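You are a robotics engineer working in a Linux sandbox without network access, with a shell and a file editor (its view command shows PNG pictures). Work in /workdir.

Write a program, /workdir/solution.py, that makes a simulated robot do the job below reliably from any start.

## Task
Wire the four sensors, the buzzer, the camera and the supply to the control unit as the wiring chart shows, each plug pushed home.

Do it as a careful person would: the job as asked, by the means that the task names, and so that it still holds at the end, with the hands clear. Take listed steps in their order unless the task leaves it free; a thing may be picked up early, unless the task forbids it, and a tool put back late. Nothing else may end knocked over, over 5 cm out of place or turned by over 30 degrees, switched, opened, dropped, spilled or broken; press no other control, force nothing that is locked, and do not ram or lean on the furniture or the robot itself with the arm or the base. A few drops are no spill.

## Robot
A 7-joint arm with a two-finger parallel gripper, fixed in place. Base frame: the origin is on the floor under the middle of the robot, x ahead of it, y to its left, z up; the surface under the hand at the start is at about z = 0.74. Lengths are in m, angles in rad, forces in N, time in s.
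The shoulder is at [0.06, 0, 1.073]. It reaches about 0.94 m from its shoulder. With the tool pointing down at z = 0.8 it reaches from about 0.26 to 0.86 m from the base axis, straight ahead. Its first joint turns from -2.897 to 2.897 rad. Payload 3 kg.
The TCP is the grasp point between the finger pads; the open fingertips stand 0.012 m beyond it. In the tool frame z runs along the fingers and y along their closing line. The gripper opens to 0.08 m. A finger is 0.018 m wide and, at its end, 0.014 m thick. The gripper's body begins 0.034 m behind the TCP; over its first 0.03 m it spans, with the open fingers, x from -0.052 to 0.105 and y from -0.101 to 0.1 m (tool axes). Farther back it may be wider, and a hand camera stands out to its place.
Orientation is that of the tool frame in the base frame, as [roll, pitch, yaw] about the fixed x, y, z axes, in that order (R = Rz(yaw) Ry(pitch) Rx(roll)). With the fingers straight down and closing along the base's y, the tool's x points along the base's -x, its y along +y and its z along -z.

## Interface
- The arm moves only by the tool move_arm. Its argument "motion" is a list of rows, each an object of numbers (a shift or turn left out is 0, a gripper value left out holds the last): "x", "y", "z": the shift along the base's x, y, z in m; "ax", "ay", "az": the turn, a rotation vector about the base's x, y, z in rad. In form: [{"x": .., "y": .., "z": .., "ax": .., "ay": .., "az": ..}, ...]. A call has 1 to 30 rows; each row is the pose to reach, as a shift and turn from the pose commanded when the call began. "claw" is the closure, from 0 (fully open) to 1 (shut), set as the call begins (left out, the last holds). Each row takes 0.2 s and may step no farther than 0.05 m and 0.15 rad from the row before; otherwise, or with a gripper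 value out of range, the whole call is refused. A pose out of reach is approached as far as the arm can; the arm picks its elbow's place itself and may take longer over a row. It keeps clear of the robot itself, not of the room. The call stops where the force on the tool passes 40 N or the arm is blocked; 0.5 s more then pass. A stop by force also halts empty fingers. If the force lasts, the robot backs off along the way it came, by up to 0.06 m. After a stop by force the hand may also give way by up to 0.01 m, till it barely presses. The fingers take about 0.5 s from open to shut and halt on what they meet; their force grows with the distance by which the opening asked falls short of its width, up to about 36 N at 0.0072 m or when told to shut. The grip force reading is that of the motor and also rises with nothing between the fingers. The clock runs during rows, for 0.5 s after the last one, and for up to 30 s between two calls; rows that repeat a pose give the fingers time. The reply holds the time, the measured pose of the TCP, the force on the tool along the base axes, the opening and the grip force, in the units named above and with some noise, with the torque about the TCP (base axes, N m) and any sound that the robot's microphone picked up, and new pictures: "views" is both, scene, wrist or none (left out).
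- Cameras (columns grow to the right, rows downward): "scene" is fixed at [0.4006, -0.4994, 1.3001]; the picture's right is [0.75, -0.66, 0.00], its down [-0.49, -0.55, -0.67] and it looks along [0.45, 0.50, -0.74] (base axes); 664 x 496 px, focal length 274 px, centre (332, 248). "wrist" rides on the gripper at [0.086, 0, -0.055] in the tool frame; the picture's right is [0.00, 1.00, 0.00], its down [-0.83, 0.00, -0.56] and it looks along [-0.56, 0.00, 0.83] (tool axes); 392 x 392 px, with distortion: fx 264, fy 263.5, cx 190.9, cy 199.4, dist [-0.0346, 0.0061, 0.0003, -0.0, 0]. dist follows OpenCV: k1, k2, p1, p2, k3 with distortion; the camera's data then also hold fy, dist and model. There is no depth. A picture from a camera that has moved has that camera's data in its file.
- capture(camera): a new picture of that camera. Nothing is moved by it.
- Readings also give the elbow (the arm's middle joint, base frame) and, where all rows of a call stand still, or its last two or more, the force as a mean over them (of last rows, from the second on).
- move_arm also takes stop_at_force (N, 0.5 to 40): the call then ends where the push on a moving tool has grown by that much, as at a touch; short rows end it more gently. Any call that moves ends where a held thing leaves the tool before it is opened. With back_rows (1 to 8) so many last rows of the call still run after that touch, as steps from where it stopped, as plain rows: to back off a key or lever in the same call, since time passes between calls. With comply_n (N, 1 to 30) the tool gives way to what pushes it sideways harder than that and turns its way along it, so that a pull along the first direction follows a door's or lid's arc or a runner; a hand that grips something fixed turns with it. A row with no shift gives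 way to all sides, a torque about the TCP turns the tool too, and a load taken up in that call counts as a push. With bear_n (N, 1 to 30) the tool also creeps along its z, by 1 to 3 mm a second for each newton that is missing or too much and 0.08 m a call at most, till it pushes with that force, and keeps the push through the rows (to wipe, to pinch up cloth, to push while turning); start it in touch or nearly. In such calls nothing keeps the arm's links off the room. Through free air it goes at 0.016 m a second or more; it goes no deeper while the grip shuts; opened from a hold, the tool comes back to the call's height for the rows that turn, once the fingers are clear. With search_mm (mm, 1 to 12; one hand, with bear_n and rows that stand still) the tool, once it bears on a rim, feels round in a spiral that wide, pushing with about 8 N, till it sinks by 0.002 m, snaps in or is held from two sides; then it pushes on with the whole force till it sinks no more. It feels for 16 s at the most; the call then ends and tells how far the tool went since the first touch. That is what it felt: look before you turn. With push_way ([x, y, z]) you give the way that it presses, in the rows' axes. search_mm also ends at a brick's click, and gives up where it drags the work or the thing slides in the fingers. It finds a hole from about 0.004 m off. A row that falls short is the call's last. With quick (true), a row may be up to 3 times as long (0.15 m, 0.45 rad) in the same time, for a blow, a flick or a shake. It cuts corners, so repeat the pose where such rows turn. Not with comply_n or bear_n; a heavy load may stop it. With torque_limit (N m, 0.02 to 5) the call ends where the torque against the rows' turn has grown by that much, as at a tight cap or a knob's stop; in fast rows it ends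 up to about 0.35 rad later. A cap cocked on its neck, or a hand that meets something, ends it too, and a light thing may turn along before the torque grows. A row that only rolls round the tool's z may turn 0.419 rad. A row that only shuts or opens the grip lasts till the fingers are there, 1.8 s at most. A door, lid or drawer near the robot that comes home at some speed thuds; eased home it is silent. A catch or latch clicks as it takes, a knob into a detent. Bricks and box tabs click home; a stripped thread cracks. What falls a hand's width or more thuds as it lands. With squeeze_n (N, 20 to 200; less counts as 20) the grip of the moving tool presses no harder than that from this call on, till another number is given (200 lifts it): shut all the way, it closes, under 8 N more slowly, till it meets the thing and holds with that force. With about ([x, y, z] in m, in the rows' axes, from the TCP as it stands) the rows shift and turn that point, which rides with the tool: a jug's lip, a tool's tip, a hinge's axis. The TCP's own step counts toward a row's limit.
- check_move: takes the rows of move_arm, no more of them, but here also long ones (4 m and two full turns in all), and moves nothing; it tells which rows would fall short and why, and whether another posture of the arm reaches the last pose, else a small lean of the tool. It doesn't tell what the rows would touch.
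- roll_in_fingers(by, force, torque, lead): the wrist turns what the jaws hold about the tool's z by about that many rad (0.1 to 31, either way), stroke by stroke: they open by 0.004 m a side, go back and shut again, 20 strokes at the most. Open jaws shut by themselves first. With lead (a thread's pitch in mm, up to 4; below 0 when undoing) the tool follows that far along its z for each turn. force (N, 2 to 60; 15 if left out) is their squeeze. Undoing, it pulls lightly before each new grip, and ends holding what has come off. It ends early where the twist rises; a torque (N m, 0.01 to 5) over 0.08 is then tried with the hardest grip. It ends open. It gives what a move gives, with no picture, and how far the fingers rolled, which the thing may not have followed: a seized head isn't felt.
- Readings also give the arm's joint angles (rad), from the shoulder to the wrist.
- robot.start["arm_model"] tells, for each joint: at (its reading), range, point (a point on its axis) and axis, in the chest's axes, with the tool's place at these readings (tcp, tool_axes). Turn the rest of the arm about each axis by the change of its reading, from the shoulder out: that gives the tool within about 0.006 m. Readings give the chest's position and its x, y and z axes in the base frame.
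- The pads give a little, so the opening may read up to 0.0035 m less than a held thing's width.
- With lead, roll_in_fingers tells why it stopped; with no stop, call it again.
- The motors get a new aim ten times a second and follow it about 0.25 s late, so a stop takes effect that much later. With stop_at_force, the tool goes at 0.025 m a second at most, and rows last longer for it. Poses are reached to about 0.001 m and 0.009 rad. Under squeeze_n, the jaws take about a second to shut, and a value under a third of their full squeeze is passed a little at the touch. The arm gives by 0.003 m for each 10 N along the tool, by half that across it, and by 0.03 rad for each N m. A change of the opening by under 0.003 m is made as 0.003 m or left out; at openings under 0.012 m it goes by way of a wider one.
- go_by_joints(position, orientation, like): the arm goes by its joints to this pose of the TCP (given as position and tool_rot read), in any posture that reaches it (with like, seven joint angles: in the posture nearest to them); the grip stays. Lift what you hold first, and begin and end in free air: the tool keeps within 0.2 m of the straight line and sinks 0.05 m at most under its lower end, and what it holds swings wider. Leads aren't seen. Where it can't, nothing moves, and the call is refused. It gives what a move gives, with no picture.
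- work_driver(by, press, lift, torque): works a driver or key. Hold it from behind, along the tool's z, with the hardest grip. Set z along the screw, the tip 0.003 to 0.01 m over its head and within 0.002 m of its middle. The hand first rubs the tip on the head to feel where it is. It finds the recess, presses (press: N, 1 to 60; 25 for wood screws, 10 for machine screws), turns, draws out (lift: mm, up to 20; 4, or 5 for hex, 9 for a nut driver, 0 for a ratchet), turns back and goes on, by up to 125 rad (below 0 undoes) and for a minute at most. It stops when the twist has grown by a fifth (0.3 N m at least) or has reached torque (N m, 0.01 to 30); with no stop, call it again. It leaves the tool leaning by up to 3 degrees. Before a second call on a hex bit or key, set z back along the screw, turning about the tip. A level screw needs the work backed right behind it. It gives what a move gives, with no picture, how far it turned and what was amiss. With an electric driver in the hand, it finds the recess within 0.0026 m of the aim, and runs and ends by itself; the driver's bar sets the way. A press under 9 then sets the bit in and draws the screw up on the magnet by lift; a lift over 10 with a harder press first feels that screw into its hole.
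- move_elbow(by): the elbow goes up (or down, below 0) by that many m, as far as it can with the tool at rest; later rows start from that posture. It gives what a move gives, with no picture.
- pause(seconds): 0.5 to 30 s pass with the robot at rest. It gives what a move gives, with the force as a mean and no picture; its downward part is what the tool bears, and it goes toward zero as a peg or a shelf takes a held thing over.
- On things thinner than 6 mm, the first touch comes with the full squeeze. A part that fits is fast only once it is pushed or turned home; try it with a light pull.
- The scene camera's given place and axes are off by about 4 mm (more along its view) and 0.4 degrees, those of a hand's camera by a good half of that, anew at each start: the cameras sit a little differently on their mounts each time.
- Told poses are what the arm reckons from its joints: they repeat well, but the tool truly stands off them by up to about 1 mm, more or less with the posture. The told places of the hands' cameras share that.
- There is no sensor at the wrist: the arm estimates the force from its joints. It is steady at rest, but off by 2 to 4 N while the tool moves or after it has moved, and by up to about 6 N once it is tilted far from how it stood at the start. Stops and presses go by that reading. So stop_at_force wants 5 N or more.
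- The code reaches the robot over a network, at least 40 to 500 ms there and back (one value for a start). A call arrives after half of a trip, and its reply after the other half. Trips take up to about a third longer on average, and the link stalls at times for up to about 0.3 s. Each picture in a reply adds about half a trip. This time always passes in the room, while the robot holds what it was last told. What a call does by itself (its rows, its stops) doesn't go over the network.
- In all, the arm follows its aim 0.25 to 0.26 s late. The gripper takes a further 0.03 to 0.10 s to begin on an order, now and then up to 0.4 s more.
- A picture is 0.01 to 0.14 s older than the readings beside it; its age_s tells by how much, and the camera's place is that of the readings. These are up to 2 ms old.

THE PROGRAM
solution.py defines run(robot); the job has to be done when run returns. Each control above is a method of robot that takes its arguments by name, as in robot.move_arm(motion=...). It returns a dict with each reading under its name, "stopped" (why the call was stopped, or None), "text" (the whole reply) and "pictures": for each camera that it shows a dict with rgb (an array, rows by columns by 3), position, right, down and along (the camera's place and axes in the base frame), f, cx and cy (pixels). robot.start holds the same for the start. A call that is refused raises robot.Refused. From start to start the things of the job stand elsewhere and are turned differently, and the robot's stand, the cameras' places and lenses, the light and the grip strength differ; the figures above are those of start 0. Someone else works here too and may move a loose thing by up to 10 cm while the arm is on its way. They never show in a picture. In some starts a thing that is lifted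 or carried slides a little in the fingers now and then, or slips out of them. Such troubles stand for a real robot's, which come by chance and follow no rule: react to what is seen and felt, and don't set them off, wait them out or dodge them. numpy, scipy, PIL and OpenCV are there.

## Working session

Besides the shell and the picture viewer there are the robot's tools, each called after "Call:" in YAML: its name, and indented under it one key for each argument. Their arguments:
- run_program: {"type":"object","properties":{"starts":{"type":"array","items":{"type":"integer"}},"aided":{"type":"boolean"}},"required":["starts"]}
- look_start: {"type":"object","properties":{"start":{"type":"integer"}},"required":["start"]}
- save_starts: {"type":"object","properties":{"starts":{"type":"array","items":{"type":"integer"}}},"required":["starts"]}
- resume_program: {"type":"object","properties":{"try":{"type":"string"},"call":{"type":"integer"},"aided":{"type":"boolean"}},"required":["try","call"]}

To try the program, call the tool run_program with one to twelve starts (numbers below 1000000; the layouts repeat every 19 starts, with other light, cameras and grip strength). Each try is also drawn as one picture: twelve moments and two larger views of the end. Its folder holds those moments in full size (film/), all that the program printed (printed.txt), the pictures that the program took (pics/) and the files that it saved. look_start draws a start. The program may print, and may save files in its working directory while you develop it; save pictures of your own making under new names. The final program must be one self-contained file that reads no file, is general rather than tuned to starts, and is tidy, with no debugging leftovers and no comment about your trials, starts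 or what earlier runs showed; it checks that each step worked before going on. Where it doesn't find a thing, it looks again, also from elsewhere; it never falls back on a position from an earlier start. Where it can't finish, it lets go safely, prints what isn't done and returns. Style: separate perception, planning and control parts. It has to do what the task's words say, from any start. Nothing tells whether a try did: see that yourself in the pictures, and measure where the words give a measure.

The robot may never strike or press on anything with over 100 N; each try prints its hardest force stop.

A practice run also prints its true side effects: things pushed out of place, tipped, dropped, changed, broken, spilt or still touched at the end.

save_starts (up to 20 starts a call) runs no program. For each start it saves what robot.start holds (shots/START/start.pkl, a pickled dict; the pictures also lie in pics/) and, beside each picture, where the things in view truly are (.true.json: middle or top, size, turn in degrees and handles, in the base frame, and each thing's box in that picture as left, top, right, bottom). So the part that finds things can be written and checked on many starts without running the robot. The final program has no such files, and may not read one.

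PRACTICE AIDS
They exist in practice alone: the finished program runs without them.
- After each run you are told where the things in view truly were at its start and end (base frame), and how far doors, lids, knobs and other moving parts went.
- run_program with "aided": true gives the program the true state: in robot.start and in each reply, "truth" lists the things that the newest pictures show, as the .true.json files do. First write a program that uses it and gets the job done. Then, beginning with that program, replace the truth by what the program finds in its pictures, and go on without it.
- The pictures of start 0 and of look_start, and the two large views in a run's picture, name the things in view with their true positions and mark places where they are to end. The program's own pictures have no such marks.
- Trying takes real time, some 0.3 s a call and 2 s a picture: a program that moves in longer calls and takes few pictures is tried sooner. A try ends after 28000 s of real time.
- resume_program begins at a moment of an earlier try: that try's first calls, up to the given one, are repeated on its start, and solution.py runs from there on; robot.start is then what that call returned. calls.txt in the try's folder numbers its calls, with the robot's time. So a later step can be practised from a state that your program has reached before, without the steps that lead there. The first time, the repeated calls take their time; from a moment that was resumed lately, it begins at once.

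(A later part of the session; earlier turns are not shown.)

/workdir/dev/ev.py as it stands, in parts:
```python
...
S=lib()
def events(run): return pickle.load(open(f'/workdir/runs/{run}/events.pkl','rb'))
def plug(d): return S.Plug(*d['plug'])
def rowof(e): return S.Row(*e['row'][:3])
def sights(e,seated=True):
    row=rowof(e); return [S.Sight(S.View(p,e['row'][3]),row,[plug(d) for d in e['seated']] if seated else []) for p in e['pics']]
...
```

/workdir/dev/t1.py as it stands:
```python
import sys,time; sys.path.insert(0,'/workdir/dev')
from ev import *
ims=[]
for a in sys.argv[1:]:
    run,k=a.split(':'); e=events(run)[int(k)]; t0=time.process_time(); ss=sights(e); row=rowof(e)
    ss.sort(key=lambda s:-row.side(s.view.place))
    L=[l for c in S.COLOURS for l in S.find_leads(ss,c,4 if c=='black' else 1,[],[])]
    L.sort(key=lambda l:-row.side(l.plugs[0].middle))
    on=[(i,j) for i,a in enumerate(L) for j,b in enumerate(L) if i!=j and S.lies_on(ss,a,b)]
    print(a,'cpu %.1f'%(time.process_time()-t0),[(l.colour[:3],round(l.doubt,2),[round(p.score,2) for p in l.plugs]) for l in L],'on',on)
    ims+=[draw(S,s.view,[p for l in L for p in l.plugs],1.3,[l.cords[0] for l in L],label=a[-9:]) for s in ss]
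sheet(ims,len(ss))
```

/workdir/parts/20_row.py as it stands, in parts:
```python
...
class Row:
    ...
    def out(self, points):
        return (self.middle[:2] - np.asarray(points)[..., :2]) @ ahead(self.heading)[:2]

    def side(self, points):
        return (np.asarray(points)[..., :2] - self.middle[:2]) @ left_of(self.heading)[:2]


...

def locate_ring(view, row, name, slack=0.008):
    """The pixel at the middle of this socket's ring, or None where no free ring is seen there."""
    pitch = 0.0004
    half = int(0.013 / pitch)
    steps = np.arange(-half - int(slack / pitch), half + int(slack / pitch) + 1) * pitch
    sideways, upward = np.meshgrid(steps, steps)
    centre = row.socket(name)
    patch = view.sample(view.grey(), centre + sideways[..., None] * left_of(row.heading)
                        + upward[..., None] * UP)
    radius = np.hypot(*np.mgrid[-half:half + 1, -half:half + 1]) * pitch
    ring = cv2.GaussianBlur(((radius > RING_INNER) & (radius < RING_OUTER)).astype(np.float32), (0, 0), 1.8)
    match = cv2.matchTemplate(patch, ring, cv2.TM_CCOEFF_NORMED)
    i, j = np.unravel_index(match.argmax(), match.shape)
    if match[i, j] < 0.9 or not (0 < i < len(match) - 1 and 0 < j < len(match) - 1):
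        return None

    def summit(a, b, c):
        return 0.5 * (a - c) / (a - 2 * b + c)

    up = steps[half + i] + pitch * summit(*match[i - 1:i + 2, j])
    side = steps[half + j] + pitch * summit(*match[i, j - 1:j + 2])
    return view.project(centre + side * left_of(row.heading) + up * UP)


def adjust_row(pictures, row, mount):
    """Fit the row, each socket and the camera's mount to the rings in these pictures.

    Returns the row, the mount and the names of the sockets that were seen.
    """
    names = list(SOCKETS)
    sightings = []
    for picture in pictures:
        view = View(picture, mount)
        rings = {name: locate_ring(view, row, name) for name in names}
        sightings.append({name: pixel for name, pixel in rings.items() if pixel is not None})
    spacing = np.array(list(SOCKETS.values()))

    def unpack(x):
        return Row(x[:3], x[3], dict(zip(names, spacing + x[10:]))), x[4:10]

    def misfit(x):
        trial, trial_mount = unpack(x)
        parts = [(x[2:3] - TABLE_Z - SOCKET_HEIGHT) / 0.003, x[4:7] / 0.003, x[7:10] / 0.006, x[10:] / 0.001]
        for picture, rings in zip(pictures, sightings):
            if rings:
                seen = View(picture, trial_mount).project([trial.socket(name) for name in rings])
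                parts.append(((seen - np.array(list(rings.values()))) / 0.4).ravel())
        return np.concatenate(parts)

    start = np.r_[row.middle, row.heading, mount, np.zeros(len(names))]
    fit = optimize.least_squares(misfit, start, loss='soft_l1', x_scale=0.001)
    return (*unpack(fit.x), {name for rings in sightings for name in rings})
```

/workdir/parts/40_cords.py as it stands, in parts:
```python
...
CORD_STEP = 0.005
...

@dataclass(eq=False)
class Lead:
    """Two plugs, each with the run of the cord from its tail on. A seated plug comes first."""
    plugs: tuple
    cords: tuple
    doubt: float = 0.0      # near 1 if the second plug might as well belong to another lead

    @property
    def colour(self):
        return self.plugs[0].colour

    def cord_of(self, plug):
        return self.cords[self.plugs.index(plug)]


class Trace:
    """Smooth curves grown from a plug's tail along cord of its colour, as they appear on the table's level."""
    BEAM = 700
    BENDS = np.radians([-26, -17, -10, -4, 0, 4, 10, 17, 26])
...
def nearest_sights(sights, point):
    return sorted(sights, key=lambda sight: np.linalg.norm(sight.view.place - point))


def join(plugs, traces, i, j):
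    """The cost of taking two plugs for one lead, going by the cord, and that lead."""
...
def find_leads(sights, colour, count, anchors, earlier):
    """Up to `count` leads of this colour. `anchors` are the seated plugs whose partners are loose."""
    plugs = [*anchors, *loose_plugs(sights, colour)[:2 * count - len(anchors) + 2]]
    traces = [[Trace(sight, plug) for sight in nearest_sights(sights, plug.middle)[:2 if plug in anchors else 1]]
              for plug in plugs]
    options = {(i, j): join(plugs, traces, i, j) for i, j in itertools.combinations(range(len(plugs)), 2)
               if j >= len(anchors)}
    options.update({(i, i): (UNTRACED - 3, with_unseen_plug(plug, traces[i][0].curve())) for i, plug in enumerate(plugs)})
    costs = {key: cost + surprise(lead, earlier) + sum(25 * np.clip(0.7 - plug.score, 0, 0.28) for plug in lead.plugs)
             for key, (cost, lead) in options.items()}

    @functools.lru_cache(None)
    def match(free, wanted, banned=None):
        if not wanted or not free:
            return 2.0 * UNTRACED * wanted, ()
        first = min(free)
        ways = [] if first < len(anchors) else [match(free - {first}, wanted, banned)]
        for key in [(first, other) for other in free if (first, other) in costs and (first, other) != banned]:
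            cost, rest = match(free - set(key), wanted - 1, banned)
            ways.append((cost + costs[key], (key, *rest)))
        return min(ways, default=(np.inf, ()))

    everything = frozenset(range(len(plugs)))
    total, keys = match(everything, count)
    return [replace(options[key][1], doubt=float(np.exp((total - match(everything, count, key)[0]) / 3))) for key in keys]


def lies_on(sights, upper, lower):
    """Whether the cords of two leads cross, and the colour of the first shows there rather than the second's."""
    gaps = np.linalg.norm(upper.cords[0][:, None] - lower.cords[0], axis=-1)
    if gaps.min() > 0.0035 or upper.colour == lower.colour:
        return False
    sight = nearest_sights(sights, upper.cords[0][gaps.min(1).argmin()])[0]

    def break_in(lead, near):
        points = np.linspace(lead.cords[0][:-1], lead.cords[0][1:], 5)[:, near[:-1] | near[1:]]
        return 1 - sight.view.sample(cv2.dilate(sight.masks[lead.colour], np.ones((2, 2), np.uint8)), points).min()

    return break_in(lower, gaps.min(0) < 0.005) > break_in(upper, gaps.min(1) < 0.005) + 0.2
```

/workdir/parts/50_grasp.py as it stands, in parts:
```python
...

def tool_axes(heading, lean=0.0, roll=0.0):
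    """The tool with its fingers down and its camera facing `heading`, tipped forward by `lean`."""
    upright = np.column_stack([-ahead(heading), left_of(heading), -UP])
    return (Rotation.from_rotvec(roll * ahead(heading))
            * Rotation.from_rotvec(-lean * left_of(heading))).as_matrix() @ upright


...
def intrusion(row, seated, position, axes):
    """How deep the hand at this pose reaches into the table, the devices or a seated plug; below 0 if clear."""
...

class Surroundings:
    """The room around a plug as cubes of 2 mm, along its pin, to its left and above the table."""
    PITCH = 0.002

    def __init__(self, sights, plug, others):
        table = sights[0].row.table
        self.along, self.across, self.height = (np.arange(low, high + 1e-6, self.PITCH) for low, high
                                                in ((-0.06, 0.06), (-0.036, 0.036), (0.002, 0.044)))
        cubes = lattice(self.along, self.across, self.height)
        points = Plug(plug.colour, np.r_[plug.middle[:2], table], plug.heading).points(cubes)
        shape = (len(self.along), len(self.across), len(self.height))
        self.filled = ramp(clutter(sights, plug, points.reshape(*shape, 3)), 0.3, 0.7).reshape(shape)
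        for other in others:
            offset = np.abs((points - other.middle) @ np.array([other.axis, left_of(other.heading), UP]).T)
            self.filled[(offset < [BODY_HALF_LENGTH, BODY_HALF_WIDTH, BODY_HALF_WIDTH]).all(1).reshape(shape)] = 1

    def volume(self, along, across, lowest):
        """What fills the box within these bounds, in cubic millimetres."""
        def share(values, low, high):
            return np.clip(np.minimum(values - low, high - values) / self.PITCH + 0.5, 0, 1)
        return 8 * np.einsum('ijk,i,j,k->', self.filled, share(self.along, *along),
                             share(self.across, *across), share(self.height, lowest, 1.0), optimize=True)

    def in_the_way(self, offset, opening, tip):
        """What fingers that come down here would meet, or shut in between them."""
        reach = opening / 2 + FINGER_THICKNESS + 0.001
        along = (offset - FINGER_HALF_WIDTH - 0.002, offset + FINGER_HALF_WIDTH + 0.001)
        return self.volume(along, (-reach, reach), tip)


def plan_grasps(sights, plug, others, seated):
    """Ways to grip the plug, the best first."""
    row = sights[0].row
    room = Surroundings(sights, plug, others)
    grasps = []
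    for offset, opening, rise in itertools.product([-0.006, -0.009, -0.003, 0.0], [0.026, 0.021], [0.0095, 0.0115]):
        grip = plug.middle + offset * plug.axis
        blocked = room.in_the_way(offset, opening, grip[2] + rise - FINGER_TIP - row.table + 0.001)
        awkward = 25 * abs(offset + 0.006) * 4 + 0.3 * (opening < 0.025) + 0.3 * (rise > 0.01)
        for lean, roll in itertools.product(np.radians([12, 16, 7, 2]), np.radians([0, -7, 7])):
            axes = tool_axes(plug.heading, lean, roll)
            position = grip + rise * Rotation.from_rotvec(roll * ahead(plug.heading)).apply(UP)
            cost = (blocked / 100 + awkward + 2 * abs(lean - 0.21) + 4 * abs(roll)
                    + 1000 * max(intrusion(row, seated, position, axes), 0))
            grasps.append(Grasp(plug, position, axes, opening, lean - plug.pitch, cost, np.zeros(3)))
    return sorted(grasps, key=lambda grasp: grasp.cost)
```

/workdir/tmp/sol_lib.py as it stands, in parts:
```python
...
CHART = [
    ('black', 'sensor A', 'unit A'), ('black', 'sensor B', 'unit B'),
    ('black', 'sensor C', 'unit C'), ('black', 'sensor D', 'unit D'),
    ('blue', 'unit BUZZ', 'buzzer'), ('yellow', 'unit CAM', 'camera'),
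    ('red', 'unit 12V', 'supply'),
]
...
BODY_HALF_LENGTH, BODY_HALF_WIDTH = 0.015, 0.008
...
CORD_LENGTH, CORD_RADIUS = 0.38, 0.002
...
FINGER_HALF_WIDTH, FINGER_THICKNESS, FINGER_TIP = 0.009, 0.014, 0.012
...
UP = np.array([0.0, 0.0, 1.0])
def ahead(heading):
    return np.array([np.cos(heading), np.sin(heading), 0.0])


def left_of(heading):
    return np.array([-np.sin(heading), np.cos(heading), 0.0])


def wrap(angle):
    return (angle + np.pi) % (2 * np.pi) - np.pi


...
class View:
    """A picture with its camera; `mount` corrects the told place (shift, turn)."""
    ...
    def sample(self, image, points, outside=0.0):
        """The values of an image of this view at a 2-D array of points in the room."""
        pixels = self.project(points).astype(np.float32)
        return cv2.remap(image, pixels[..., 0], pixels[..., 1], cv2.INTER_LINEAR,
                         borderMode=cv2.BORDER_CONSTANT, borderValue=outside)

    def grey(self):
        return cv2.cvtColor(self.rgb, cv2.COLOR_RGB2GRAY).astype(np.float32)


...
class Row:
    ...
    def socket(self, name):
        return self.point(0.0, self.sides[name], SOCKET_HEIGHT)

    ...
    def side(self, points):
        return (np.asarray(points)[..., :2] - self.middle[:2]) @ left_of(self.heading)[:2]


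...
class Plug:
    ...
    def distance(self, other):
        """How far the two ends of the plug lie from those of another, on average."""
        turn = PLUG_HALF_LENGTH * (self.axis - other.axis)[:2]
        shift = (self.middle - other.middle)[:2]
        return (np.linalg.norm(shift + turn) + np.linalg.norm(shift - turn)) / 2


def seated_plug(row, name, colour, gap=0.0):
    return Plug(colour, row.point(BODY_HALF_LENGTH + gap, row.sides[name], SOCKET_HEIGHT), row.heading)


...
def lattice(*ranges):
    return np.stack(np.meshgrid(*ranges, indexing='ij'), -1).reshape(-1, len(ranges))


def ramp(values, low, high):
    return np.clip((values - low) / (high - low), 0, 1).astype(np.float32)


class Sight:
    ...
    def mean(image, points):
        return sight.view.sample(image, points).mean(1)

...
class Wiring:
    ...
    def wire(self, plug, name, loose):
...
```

View /workdir/tmp/a.png

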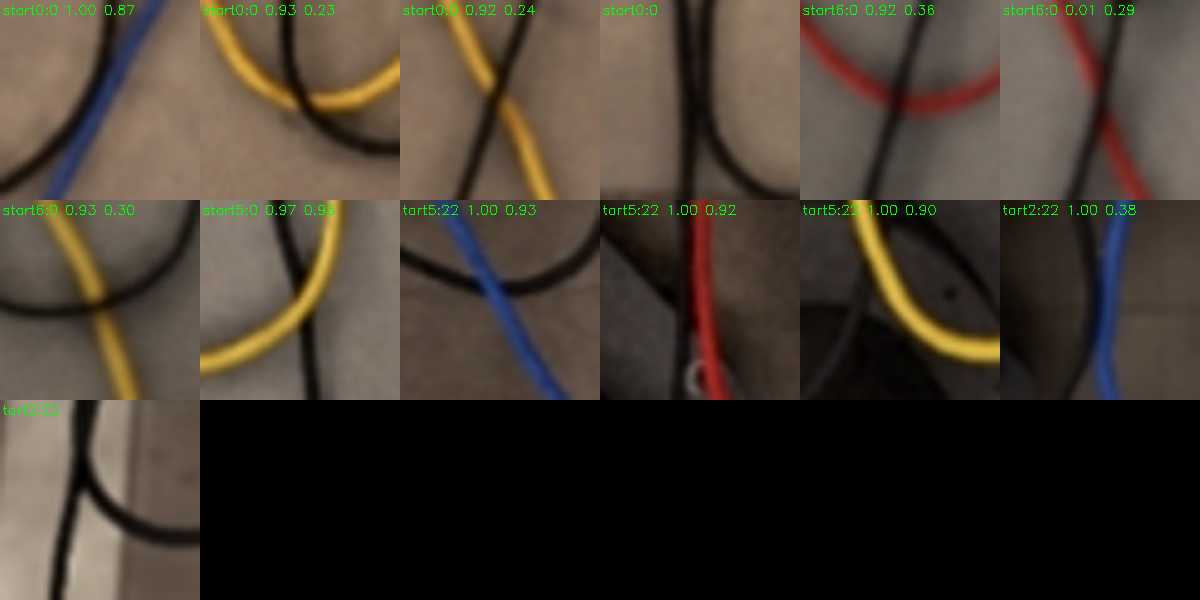

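```bash
cd /workdir; python3 - <<'E'
p='parts/40_cords.py'; s=open(p).read()
a=s.index('def lies_on(')
s=s[:a]+'''def crossings(first, second):
    """The indices of those pieces of the first curve that cross the second."""
    def straddles(a, b):
        run, offset = np.diff(a, axis=0)[:, None], b[None] - a[:-1, None]
        sign = np.sign(run[..., 0] * offset[..., 1] - run[..., 1] * offset[..., 0])
        return sign[:, 1:] != sign[:, :-1]

    return np.flatnonzero((straddles(first, second) & straddles(second, first).T).any(1))


def lies_on(sights, upper, lower):
    """Whether one lead lies on another: a coloured cord is interrupted where it passes underneath."""
    shown, other = (upper, lower) if lower.colour == 'black' else (lower, upper)
    if shown.colour == 'black':
        return False
    cord = shown.cords[0]
    for k in crossings(cord, other.cords[0]):
        sight = nearest_sights(sights, cord[k])[0]
        piece = cord[max(k - 3, 0):k + 5]
        glow = sight.view.sample(sight.masks[shown.colour] * sight.view.rgb.max(2), np.linspace(piece[:-1], piece[1:], 5))
        if (glow.min() < 0.55 * glow.max()) == (shown is lower):
            return True
    return False
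'''
open(p,'w').write(s)
E
python3 dev/t1.py 010_start0:0 010_start6:0 010_start5:0 010_start5:22 010_start2:22 | sed 's/\[(.*on/on/'
cat > dev/t3.py <<'E'
import sys,time,itertools; sys.path.insert(0,'/workdir/dev')
from ev import *
def ringmatch(view,row,name,slack=0.002):
    pitch=0.0004; half=int(0.013/pitch)
    steps=np.arange(-half-int(slack/pitch),half+int(slack/pitch)+1)*pitch
    a,b=np.meshgrid(steps,steps)
    patch=view.sample(view.grey(),row.socket(name)+a[...,None]*S.left_of(row.heading)+b[...,None]*S.UP)
    r=np.hypot(*np.mgrid[-half:half+1,-half:half+1])*pitch
    ring=cv2.GaussianBlur(((r>S.RING_INNER)&(r<S.RING_OUTER)).astype(np.float32),(0,0),1.8)
    return cv2.matchTemplate(patch,ring,cv2.TM_CCOEFF_NORMED).max()
em,se=[],[]
for run in ['009_start0','009_start2','009_start6','010_start2','010_start5']:
    for k,e in enumerate(events(run)):
        row=rowof(e)
        if e['kind']!='overhead': continue
        V=[S.View(p,e['row'][3]) for p in e['pics']]
        if not V or V[0].place[2]-row.table<0.33:
            seated=[plug(d) for d in e['seated']]; continue
        if run.startswith('010'): seated=[]
        for v in V:
            for n in S.SOCKETS:
                if abs(row.side(v.place)-row.sides[n])<0.1:
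                    m=ringmatch(v,row,n)
                    (se if any(abs(row.side(p.middle)-row.sides[n])<0.01 for p in seated) else em).append((round(float(m),2),run,k,n))
em.sort(); se.sort(); print(len(em),em[:6],np.median([x[0] for x in em])); print(len(se),se[-8:])
E
python3 dev/t3.py; grep -n "bear_n" runs/009_start*/log.txt | cut -c1-190 | awk 'NR%4==0' | head -12; grep -n -B2 -A3 "bear_n" runs/009_start2/log.txt | grep -v snap | grep -A3 -B3 bear_n | cut -c1-200
```

```text
010_start0:0 cpu 2.7 on [(3, 2)]
010_start6:0 cpu 2.7 on [(3, 2), (5, 4)]
010_start5:0 cpu 2.7 on [(2, 1)]
010_start5:22 cpu 2.5 on [(1, 2), (6, 5)]
010_start2:22 cpu 2.7 on []
446 [(0.92, '009_start6', 1, 'unit D'), (0.92, '009_start6', 7, 'unit B'), (0.92, '009_start6', 10, 'camera'), (0.92, '009_start6', 10, 'sensor B'), (0.92, '009_start6', 10, 'unit C'), (0.93, '009_start6', 1, 'buzzer')] 0.96
60 [(0.71, '009_start6', 13, 'unit B'), (0.72, '009_start6', 7, 'unit A'), (0.72, '009_start6', 16, 'unit A'), (0.72, '009_start6', 16, 'unit B'), (0.72, '009_start6', 19, 'sensor C'), (0.73, '009_start6', 4, 'unit A'), (0.73, '009_start6', 10, 'unit A'), (0.74, '009_start6', 13, 'unit A')]
runs/009_start2/log.txt:15:  #43 t101 2 {'bear_n': 30, 'search_mm': 5} (22,180,45.0) w15.1 F [-2.0, 0.1, -1.2] snap [0.006, 0.0061, 0.0017] stopped in row 2: it sank and bears again, or is h
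runs/009_start2/log.txt:83:  #161 t400 2 {'bear_n': 30, 'search_mm': 5} (21,39,44.2) w15.1 F [-0.4, -1.5, 1.6] snap [0.0048, 0.0054, 0.0008] stopped in row 2: it sank and bears again, or is 
runs/009_start2/log.txt:144:  #266 t708 2 {'bear_n': 30, 'search_mm': 5} (17,-114,45.7) w15.8 F [-19.2, -20.4, 4.2] snap [0.0056, 0.0054, -0.0001] 
runs/009_start2/log.txt:283:  #501 t1263 2 {'bear_n': 30, 'search_mm': 5} (21,-75,46.7) w15.1 F [-0.2, -3.0, -2.3] snap [0.0057, 0.0067, 0.0016] stopped in row 2: it sank and bears again, or
runs/009_start6/log.txt:15:  #43 t80 2 {'bear_n': 30, 'search_mm': 5} (22,113,44.9) w15.0 F [-0.5, 0.1, 0.5] snap [0.0074, -0.0001, 0.0018] stopped in row 2: it sank and bears again, or is h
runs/009_start6/log.txt:86:  #178 t368 2 {'bear_n': 30, 'search_mm': 5} (19,289,46.3) w15.1 F [-1.4, -0.6, -0.3] snap [0.0086, -0.0011, 0.0031] stopped in row 2: it sank and bears again, or 
runs/009_start6/log.txt:149:  #289 t628 2 {'bear_n': 30, 'search_mm': 5} (23,179,44.5) w15.0 F [-1.5, -0.6, -0.1] snap [0.0077, -0.0007, 0.0012] stopped in row 2: it sank and bears again, or
runs/009_start6/log.txt:221:  #411 t901 2 {'bear_n': 30, 'search_mm': 5} (25,-40,46.7) w15.0 F [-2.4, -0.3, 1.0] snap [0.0082, -0.0024, 0.0018] stopped in row 2: it sank and bears again, or 
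--
265-  #473 t1182 21 {'stop_at_force': 9} (45,-76,44.8) w15.1 F [-0.5, -1.0, -1.0]   
266-  #474 t1184 2 {} (45,-76,44.8) w15.1 F [-0.4, -0.9, -0.9]   
267:  #475 t1190 2 {'bear_n': 30, 'search_mm': 5} (30,-75,49.3) w15.1 F [-0.1, -1.6, -0.4]  [0.0037, 0.0047, 0.0036] stopped in row 2: it sank and bears again, or is held from two sides; the commanded
268-  #476 t1192 5 {} (45,-76,44.5) w15.1 F [0.6, 0.5, 0.9]   
269-  #477 t1200 6 {'stop_at_force': 9} (122,-76,21.2) w15.1 F [-1.6, 0.0, 4.8]   
270-  #478 t1206 3 {'claw': 0.73} (121,-76,20.2) w22.3 F [-1.2, -0.7, 1.9]   
```

```bash
cd /workdir; grep -h "stop_at_force" runs/009_start*/log.txt | grep stopped | cut -c1-175 | head -30; python3 - <<'E'
p='parts/20_row.py'; s=open(p).read()
s=s.replace('def locate_ring(view, row, name, slack=0.008):','def locate_ring(view, row, name, slack=0.008, likeness=0.9):').replace('match[i, j] < 0.9 or','match[i, j] < likeness or')
s=s.replace('''def adjust_row(''','''def seen_empty(views, row, name):
    """Whether the socket's whole ring shows in the view that faces it best."""
    view = min(views, key=lambda view: abs(row.side(view.place) - row.sides[name]))
    return locate_ring(view, row, name, slack=0.004, likeness=0.87) is not None


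def adjust_row(''')
s=s.replace('''    def side(self, points):
        return (np.asarray(points)[..., :2] - self.middle[:2]) @ left_of(self.heading)[:2]
''','''    def side(self, points):
        return (np.asarray(points)[..., :2] - self.middle[:2]) @ left_of(self.heading)[:2]
''')
open(p,'w').write(s)
p='parts/40_cords.py'; s=open(p).read()
s=s.replace('''    return sorted(sights, key=lambda sight: np.linalg.norm(sight.view.place - point))''','''    return sorted(sights, key=lambda sight: abs(sight.row.side(sight.view.place) - sight.row.side(point)))''')
s=s.replace('''    traces = [[Trace(sight, plug) for sight in nearest_sights(sights, plug.middle)[:2 if plug in anchors else 1]]
              for plug in plugs]''','''    traces = [[Trace(sight, plug) for sight in nearest_sights(sights, plug.middle)[:2]] for plug in plugs]''')
s=s.replace('''        sight = nearest_sights(sights, cord[k])[0]
''','''        sight = nearest_sights(sights, shown.plugs[0].middle)[0]
''')
s+='''

def locate_cord(sights, colour, point, heading):
    """Where close views agree on a piece of cord near this point, and how well they support it."""
    shifts = lattice(np.arange(-0.012, 0.0121, 0.001), np.arange(0, 0.031, 0.002))
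    places = point + shifts[:, :1] * left_of(heading) + shifts[:, 1:] * UP
    pieces = places[:, None] + np.linspace(-0.008, 0.008, 7)[:, None] * ahead(heading)
    support = np.min([sight.view.sample(np.maximum(sight.masks[colour], 0.7 * (1 - sight.valid)), pieces, 0.7).mean(1)
                      for sight in sights], axis=0)
    best = np.argmax(support - 25 * np.abs(shifts[:, 0]) - 12 * shifts[:, 1])
    return places[best], support[best]
'''
open(p,'w').write(s)

p='parts/50_grasp.py'; s=open(p).read()
a=s.index('@dataclass\nclass Grasp'); b=s.index('class Surroundings')
s=s[:a]+'''@dataclass
class Grasp:
    plug: Plug
    kind: str               # 'plug' is fit for plugging in; 'reversed' and 'cord' only serve to move the plug
    position: np.ndarray
    axes: np.ndarray
    opening: float
    turn: float             # of the hand against the plug's heading
    lean: float             # of the hand once the plug is level
    cost: float

    def hand_for(self, middle, heading):
        """The pose of the tool that brings the held plug level to this place."""
        axes = tool_axes(heading + self.turn, self.lean)
        return middle - axes @ ((self.plug.middle - self.position) @ self.axes), axes


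'''+s[b:]
a=s.index('def plan_grasps(')
s=s[:a]+'''def body_grasps(sights, plug, others, seated):
    """Ways to grip the plug by its body."""
    row = sights[0].row
    room = Surroundings(sights, plug, others)
    stances = [('plug', 0.0, lean, 2 * abs(lean - 0.21)) for lean in np.radians([12, 16, 7, 2])]
    stances += [('reversed', np.pi, lean, 1.5 + abs(lean)) for lean in np.radians([0, 12, -12])]
    for offset, opening, rise in itertools.product([-0.006, -0.009, -0.003, 0.0], [0.026, 0.021], [0.0095, 0.0115]):
        grip = plug.middle + offset * plug.axis
        blocked = room.in_the_way(offset, opening, grip[2] + rise - FINGER_TIP - row.table + 0.001)
        awkward = 100 * abs(offset + 0.006) + 0.3 * (opening < 0.025) + 0.3 * (rise > 0.01)
        for (kind, turn, lean, bother), roll in itertools.product(stances, np.radians([0, -7, 7])):
            axes = tool_axes(plug.heading + turn, lean, roll)
            position = grip + rise * Rotation.from_rotvec(roll * ahead(plug.heading + turn)).apply(UP)
            cost = (blocked / 100 + awkward + bother + 4 * abs(roll)
                    + 1000 * max(intrusion(row, seated, position, axes), 0))
            yield Grasp(plug, kind, position, axes, opening, turn, lean - plug.pitch * np.cos(turn), cost)


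def cord_grasps(sights, plug, cord, seated):
    """Ways to grip the plug's cord, where that lies free."""
    row = sights[0].row
    flat = replace(plug, middle=np.r_[plug.middle[:2], row.table + BODY_HALF_WIDTH], pitch=0.0)
    beside = np.arange(0.006, 0.025, 0.002)
    cubes = lattice(np.arange(-0.011, 0.012, 0.002), np.r_[-beside, beside], np.arange(0.002, 0.04, 0.002))
    for k in range(3, 26, 2):
        heading = np.arctan2(*(cord[k - 2] - cord[k + 2])[1::-1])
        point, support = locate_cord(sights, plug.colour, cord[k], heading)
        tip = max(point[2] - 0.008, row.table)
        points = Plug(plug.colour, np.r_[point[:2], tip], heading).points(cubes)
        filled = np.min([sight.view.sample(sight.things, points[None], 1.0) for sight in sights], axis=0)
        base = 2.5 + 8 * ramp(filled, 0.3, 0.7).sum() / 100 + 20 * k * CORD_STEP + 15 * max(0.8 - support, 0)
        outward = np.arctan2(point[1], point[0])
        facing = heading + np.pi * (abs(wrap(heading - outward)) > np.pi / 2)
        for lean in np.radians([0, 10]):
            axes = tool_axes(facing, lean)
            position = np.r_[point[:2], tip + 0.4 * FINGER_HALF_WIDTH * lean] - FINGER_TIP * axes[:, 2]
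            cost = base + 4 * lean + 1000 * max(intrusion(row, seated, position + 0.003 * UP, axes), 0)
            if np.linalg.norm(point[:2]) > NEAREST_REACH:
                yield Grasp(flat, 'cord', position, axes, 0.017, facing - plug.heading, lean, cost)


def ranked(grasps, failures):
    """The grasps, the best first; one that is like a grasp that has failed counts as worse."""
    def cost(grasp):
        gaps = [np.linalg.norm(grasp.position - failed.position) for failed in failures
                if failed.kind == grasp.kind and failed.plug.distance(grasp.plug) < 0.015]
        return grasp.cost + sum(1.5 + 1.5 * (gap < 0.0025) for gap in gaps)

    return sorted((replace(grasp, cost=cost(grasp)) for grasp in grasps), key=lambda grasp: grasp.cost)
'''
s=s.replace("def tool_axes(","NEAREST_REACH = 0.38        # nearer to the robot's axis the arm has no room to turn the hand\n\n\ndef tool_axes(",1)
open(p,'w').write(s)
E
cat > parts/55_order.py <<'E'


# ---------------------------------------------------------------------------
# Planning: the order of the work
# ---------------------------------------------------------------------------

CLEAR_OF_LOOPS = 0.205      # a plug that lies farther from the devices is beyond every wired cord


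@dataclass
class Step:
    """Take this plug of the lead to a socket; without one, lay it aside, at least `least_out` from the devices."""
    lead: Lead
    plug: Plug
    socket: str = None
    least_out: float = 0.1


def wired_curve(row, sockets):
    """Roughly how the cord between two sockets will lie."""
    left, right = (row.sides[name] for name in sockets)
    depth = np.sqrt(max((CORD_LENGTH / 2) ** 2 - (0.6 * (left - right)) ** 2, 0.002))
    angle = np.linspace(0, np.pi, 60)[:, None]
    return row.point(0.035 + depth * np.sin(angle), (left + right + (left - right) * np.cos(angle)) / 2, CORD_RADIUS)


def in_the_way(row, lead, sockets, other):
    """Those plugs of the other lead that wiring this lead would sweep over or shut in."""
    points = np.vstack([wired_curve(row, sockets), *[row.socket(name) for name in sockets],
                        *[plug.middle for plug in lead.plugs]])
    area = cv2.convexHull((1000 * points[:, :2]).astype(np.float32))
    return [plug for plug in other.plugs if row.out(plug.middle) < CLEAR_OF_LOOPS
            and cv2.pointPolygonTest(area, tuple(map(float, 1000 * plug.middle[:2])), True) > -30]


class Layout:
    """What lies where on the table, and which step follows from that."""

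    def __init__(self, row, leads, seated, stacked):
        """`seated` gives the plug in each filled socket; `stacked` holds pairs of an upper and a lower lead."""
        self.row, self.leads, self.seated, self.stacked = row, leads, seated, stacked
        self.untouched = [lead for lead in leads if lead.plugs[0] not in seated.values()]
        self.loose = [plug for lead in leads for plug in lead.plugs if plug.score > 0 and plug not in seated.values()]
        self.loops = [wired_curve(row, names) for _, *names in CHART if all(name in seated for name in names)]

    def crowding(self, plug, places, heading):
        """How much other plugs and cords would hinder a grip on this plug at each of the places: 0 to 1.6."""
        def nearness(curves, near, far):
            offset = np.vstack([np.ones((1, 3)) * 9, *curves]) - np.reshape(places, (-1, 1, 3))
            gaps = np.hypot(np.maximum(np.abs(offset @ ahead(heading) + 0.003) - 0.02, 0), offset @ left_of(heading))
            return ramp(gaps.min(1), far, near)

        bodies = [other.points([[-0.012, 0, 0], [0, 0, 0], [0.012, 0, 0]]) for other in self.loose if other is not plug]
        cords = [lead.cord_of(plug)[len(lead.cord_of(plug)) * 2 // 3:] if plug in lead.plugs else lead.cords[0]
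                 for lead in self.leads]
        return nearness(bodies, 0.025, 0.045) + 0.6 * nearness(cords + self.loops, 0.012, 0.035)

    def hindrance(self, plug):
        return float(self.crowding(plug, plug.middle, plug.heading)[0]) + 3 * (plug.score == 0)

    def free_places(self, step, heading):
        """Places to lay the plug aside, the best first: free, near, and the way its cord runs."""
        row, plug = self.row, step.plug
        grid = lattice(np.arange(step.least_out, 0.271, 0.01), row.side(plug.middle) + np.arange(-0.14, 0.141, 0.01))
        places = row.point(grid[:, :1], grid[:, 1:], BODY_HALF_WIDTH)
        shifts = places - plug.middle
        distances = np.linalg.norm(shifts, axis=1)
        costs = (2.5 * self.crowding(plug, places, heading) + 5 * distances + 10 * np.abs(shifts @ left_of(plug.heading))
                 + 3 * (distances < 0.03) + 30 * np.maximum(np.abs(grid[:, 1]) - 0.37, 0)
                 + 100 * np.maximum(NEAREST_REACH + 0.02 - np.linalg.norm(places[:, :2], axis=1), 0))
        partner = step.lead.plugs[step.lead.plugs[0] is plug]
        costs += 50 * np.maximum(np.linalg.norm(places - partner.tail, axis=1) - 0.32, 0)
        strand = np.vstack([partner.middle + 0.1 * partner.axis, step.lead.cord_of(partner)[:30]])
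        costs += [2 * len(crossings(np.array([plug.middle, place]), strand)) for place in places]
        for loop in self.loops:
            outline = (1000 * loop[:, :2]).astype(np.float32)
            costs += [cv2.pointPolygonTest(outline, tuple(map(float, 1000 * place[:2])), False) > 0 for place in places]
        return places[np.argsort(costs)]

    def best_order(self, wires, setbacks):
        """The lead and the line of the chart to begin with, so that the least has to be cleared away in all."""
        row, leads = self.row, self.untouched
        fitting = [(i, j) for i, j in np.ndindex(len(leads), len(wires)) if leads[i].colour == wires[j][0]]
        blocking = {(i, j): {k for k, other in enumerate(leads) if k != i and in_the_way(row, leads[i], wires[j][1:], other)}
                    for i, j in fitting}
        travel = {(i, j): np.mean([row.side(plug.middle) for plug in leads[i].plugs])
                  - np.mean([row.sides[name] for name in wires[j][1:]]) for i, j in fitting}
        effort = [sum(0.5 + 0.5 * self.hindrance(plug) + 3 * (CLEAR_OF_LOOPS - row.out(plug.middle))
                      for plug in lead.plugs if row.out(plug.middle) < CLEAR_OF_LOOPS) for lead in leads]
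        above = [{k for k, other in enumerate(leads) if (other, lead) in self.stacked} for lead in leads]
        trouble = [sum(0.5 * self.hindrance(plug) + setbacks(plug) for plug in lead.plugs) + lead.doubt for lead in leads]

        @functools.lru_cache(None)
        def finish(open_leads, open_wires, cleared):
            ways = []
            for i, j in fitting:
                if i in open_leads and j in open_wires:
                    clear = (blocking[i, j] & open_leads) - cleared
                    cost = (sum(effort[k] + len(above[k] & open_leads - {k}) for k in clear)
                            + 2 * len(above[i] & open_leads) + 15 * travel[i, j] ** 2
                            + trouble[i] * (len(open_leads) == len(leads)))
                    rest = open_leads - {i}
                    ways.append((cost + finish(rest, open_wires - {j}, (cleared | clear) & rest)[0], (i, j)))
            return min(ways, default=(0.0, None))

        i, j = finish(frozenset(range(len(leads))), frozenset(range(len(wires))), frozenset())[1]
        return leads[i], wires[j][1:]

    def first_plug(self, lead, sockets, setbacks):
        """The left plug belongs in the left socket; that one goes first which need not pass over its partner."""
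        facing = np.arctan2(*(sum(plug.axis for plug in lead.plugs) + 0.5 * ahead(self.row.heading))[1::-1])
        plugs = sorted(lead.plugs, key=lambda plug: -plug.middle @ left_of(facing))

        def cost(k):
            partner = plugs[1 - k]
            lead_by = (1 - 2 * k) * (self.row.sides[sockets[k]] - self.row.side(partner.middle))
            return (60 * max(0.045 - lead_by, 0) + 5 * np.linalg.norm(partner.tail - self.row.socket(sockets[k]))
                    + 0.5 * self.hindrance(plugs[k]) + 0.5 * setbacks(plugs[k]))

        k = min((0, 1), key=cost)
        return Step(lead, plugs[k], sockets[k])

    def clearing(self, lead, sockets, setbacks):
        """The step that gets a plug of another lead out of this lead's way, if one is in it."""
        steps = [Step(other, plug, least_out=CLEAR_OF_LOOPS + 0.02) for other in self.untouched if other is not lead
                 for plug in in_the_way(self.row, lead, sockets, other) if setbacks(plug) < 4]
        return min(steps, default=None, key=lambda step: (
            2 * sum((other, step.lead) in self.stacked for other in self.untouched)
            + self.hindrance(step.plug) + setbacks(step.plug) - 8 * self.row.out(step.plug.middle)))

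    def next_step(self, setbacks, may_clear):
        """`setbacks` tells for a plug how often the work on it has failed where it lies."""
        steps = [(Step(lead, lead.plugs[1], names[names[0] in self.seated]), names)
                 for lead in self.leads for _, *names in CHART if lead.plugs[0] in map(self.seated.get, names)]
        if not steps and self.untouched:
            wires = [wire for wire in CHART if not any(name in self.seated for name in wire[1:])]
            lead, names = self.best_order(wires, setbacks)
            steps = [(self.first_plug(lead, names, setbacks), names)]
        if not steps:
            return None
        step, names = min(steps, key=lambda option: setbacks(option[0].plug))
        return (may_clear and self.clearing(step.lead, names, setbacks)) or step
E
cat > dev/t4.py <<'E'
import sys,time; sys.path.insert(0,'/workdir/dev')
from ev import *
for a in sys.argv[1:]:
    run,k=a.split(':'); e=events(run)[int(k)]; ss=sights(e); row=rowof(e)
    L=[l for c in S.COLOURS for l in S.find_leads(ss,c,4 if c=='black' else 1,[],[])]
    st={(a,b) for a in L for b in L if a is not b and S.lies_on(ss,a,b)}
    nm={id(l):'%s(%.0f,%.0f)'%(l.colour[:3],1000*row.out(l.plugs[0].middle/2+l.plugs[1].middle/2),1000*row.side(l.plugs[0].middle/2+l.plugs[1].middle/2)) for l in L}
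    seated={}; out=[]; t0=time.process_time()
    while L:
        lay=S.Layout(row,L,seated,st); s=lay.next_step(lambda p:0,True)
        if s.socket:
            names=[w[1:] for w in S.CHART if s.socket in w[1:]][0]
            for n in names: seated[n]=S.seated_plug(row,n,s.plug.colour)
            L.remove(s.lead); out.append(nm[id(s.lead)]+'>'+s.socket)
        else:
            p=lay.free_places(s,s.plug.heading)[0]; d=p-s.plug.middle
            out.append('park '+nm[id(s.lead)]+'(%.0f,%+.0f)'%(1000*row.out(p),1000*d@S.left_of(row.heading)))
            s.plug.middle=p; s.lead.cords=tuple(c+d/2 for c in s.lead.cords)
    print(a,'cpu %.1f'%(time.process_time()-t0),' | '.join(out))
E
python3 dev/t4.py 010_start0:0 010_start6:0 010_start5:0 010_start2:0
```

```text
  #133 t279 5 {'stop_at_force': 7} (76,-153,29.3) w26.3 F [-1.0, -0.6, 1.1]   stopped in row 4: the force on the tool changed by as much as was asked; the commanded pose now l
  #160 t328 5 {'stop_at_force': 7} (77,-153,29.1) w21.1 F [-0.4, 0.2, 0.6]   stopped in row 4: the force on the tool changed by as much as was asked; the commanded pose now li
  #187 t377 5 {'stop_at_force': 7} (78,-153,29.2) w21.1 F [-2.8, 1.3, 4.9]   stopped in row 3: the force on the tool changed by as much as was asked; the commanded pose now li
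  #214 t426 5 {'stop_at_force': 7} (78,-152,29.3) w20.8 F [-4.5, 1.5, 9.1]   stopped in row 3: the force on the tool changed by as much as was asked; the commanded pose now li
  #241 t476 5 {'stop_at_force': 7} (78,-153,29.2) w21.1 F [-1.7, 0.0, 2.6]   stopped in row 4: the force on the tool changed by as much as was asked; the commanded pose now li
  #268 t525 5 {'stop_at_force': 7} (78,-154,29.1) w21.3 F [-0.9, -0.5, 0.6]   stopped in row 4: the force on the tool changed by as much as was asked; the commanded pose now l
  #295 t575 5 {'stop_at_force': 7} (78,-153,28.9) w20.8 F [-1.7, -0.2, 1.7]   stopped in row 4: the force on the tool changed by as much as was asked; the commanded pose now l
  #322 t625 5 {'stop_at_force': 7} (80,-153,29.6) w20.5 F [-0.7, -1.0, 2.5]   stopped in row 3: the force on the tool changed by as much as was asked; the commanded pose now l
  #348 t673 5 {'stop_at_force': 7} (79,-153,29.6) w20.3 F [-2.5, -1.6, 3.2]   stopped in row 3: the force on the tool changed by as much as was asked; the commanded pose now l
  #374 t721 5 {'stop_at_force': 7} (79,-154,29.3) w20.8 F [-1.5, -0.2, 1.5]   stopped in row 4: the force on the tool changed by as much as was asked; the commanded pose now l
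  #400 t770 5 {'stop_at_force': 7} (79,-153,29.8) w21.1 F [-1.6, 0.4, 3.5]   stopped in row 3: the force on the tool changed by as much as was asked; the commanded pose now li
  #426 t818 5 {'stop_at_force': 7} (79,-152,29.6) w20.5 F [-0.5, -0.3, 2.6]   stopped in row 3: the force on the tool changed by as much as was asked; the commanded pose now l
  #452 t865 5 {'stop_at_force': 7} (80,-153,29.7) w21.3 F [-0.3, 0.0, 0.7]   stopped in row 3: the force on the tool changed by as much as was asked; the commanded pose now li
  #478 t912 5 {'stop_at_force': 7} (80,-152,29.2) w21.3 F [0.3, -0.6, 0.7]   stopped in row 3: the force on the tool changed by as much as was asked; the commanded pose now li
  #505 t960 5 {'stop_at_force': 7} (79,-153,29.6) w21.1 F [-1.2, -0.7, 0.8]   stopped in row 3: the force on the tool changed by as much as was asked; the commanded pose now l
  #531 t1007 5 {'stop_at_force': 7} (79,-152,29.3) w21.1 F [-2.3, 0.2, 1.8]   stopped in row 4: the force on the tool changed by as much as was asked; the commanded pose now l
  #557 t1056 5 {'stop_at_force': 7} (80,-151,29.7) w20.8 F [-0.5, -1.1, 0.2]   stopped in row 3: the force on the tool changed by as much as was asked; the commanded pose now 
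  #584 t1103 5 {'stop_at_force': 7} (81,-153,26.5) w20.5 F [-2.5, 1.0, 2.9]   stopped in row 4: the force on the tool changed by as much as was asked; the commanded pose now l
  #610 t1151 5 {'stop_at_force': 7} (80,-152,29.5) w21.1 F [0.2, -0.6, 1.2]   stopped in row 3: the force on the tool changed by as much as was asked; the commanded pose now l
  #312 t815 5 {'stop_at_force': 7} (53,195,39.7) w25.5 F [-2.2, -1.1, 3.7]   stopped in row 3: the force on the tool changed by as much as was asked; the commanded pose now li
  #333 t857 5 {'stop_at_force': 7} (53,194,40.0) w26.3 F [-1.4, -0.4, 3.0]   stopped in row 3: the force on the tool changed by as much as was asked; the commanded pose now li
  #354 t899 5 {'stop_at_force': 7} (53,194,39.4) w26.5 F [0.0, -2.7, 3.3]   stopped in row 3: the force on the tool changed by as much as was asked; the commanded pose now lie
  #375 t941 5 {'stop_at_force': 7} (52,193,38.8) w26.4 F [-2.3, -3.1, 4.2]   stopped in row 3: the force on the tool changed by as much as was asked; the commanded pose now li
  #398 t989 11 {'stop_at_force': 9} (53,192,30.0) w15.1 F [0.1, 0.0, -4.4]   stopped in row 1: the force on the tool changed by as much as was asked; the commanded pose now li
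  #399 t990 7 {'stop_at_force': 9} (53,192,31.1) w15.1 F [-0.5, -2.5, -6.2]   stopped in row 1: the force on the tool changed by as much as was asked; the commanded pose now l
  #402 t996 6 {'stop_at_force': 12} (53,192,31.8) w21.9 F [0.9, 0.9, -7.7]   stopped in row 2: the force on the tool changed by as much as was asked; the commanded pose now li
  #424 t1056 15 {'stop_at_force': 9} (34,-231,73.8) w15.1 F [-4.0, 2.5, -0.1]   stopped in row 13: the force on the tool changed by as much as was asked; the commanded pose no
  #530 t1348 6 {'stop_at_force': 9} (118,114,20.7) w15.3 F [-0.2, -1.8, -0.9]   stopped in row 6: the force on the tool changed by as much as was asked; the commanded pose now
  #385 t835 16 {'stop_at_force': 9} (109,-259,73.2) w16.0 F [4.8, -4.8, -3.4]   stopped in row 4: the force on the tool changed by as much as was asked; the commanded pose now
  #434 t929 5 {'stop_at_force': 7} (144,105,31.6) w21.3 F [-1.1, -0.6, 4.1]   stopped in row 3: the force on the tool changed by as much as was asked; the commanded pose now l
010_start0:0 cpu 0.2 park yel(70,74)(225,-10) | park yel(70,74)(225,-40) | bla(138,179)>sensor C | bla(171,285)>sensor A | bla(79,-23)>sensor B | park red(80,-104)(225,-10) | park red(80,-104)(225,-10) | bla(83,-202)>sensor D | blu(173,-297)>unit BUZZ | yel(70,74)>camera | red(80,-104)>supply
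010_start6:0 cpu 0.2 park bla(63,188)(225,+40) | park bla(63,188)(265,+40) | bla(51,286)>sensor A | park yel(137,78)(225,-10) | park yel(137,78)(265,-100) | bla(53,5)>sensor C | park red(83,-92)(225,-40) | park red(83,-92)(245,-70) | bla(148,-200)>sensor D | blu(134,-304)>unit BUZZ | yel(137,78)>camera | bla(63,188)>sensor B | red(83,-92)>supply
010_start5:0 cpu 0.3 park blu(119,-322)(225,-40) | park bla(92,-204)(225,-90) | park blu(119,-322)(265,-40) | park bla(92,-204)(225,+30) | red(49,-105)>supply | park bla(102,-6)(225,+0) | blu(119,-322)>unit BUZZ | park bla(102,-6)(225,+0) | yel(103,119)>camera | bla(97,290)>sensor A | bla(177,131)>unit B | bla(102,-6)>sensor C | bla(92,-204)>sensor D
010_start2:0 cpu 0.2 park yel(53,169)(225,+10) | park yel(53,169)(245,+10) | bla(42,267)>unit C | bla(140,305)>sensor A | bla(107,-15)>sensor B | park red(116,-117)(225,-10) | park red(116,-117)(225,-10) | bla(116,-208)>sensor D | blu(55,-311)>unit BUZZ | yel(53,169)>camera | red(116,-117)>supply
```

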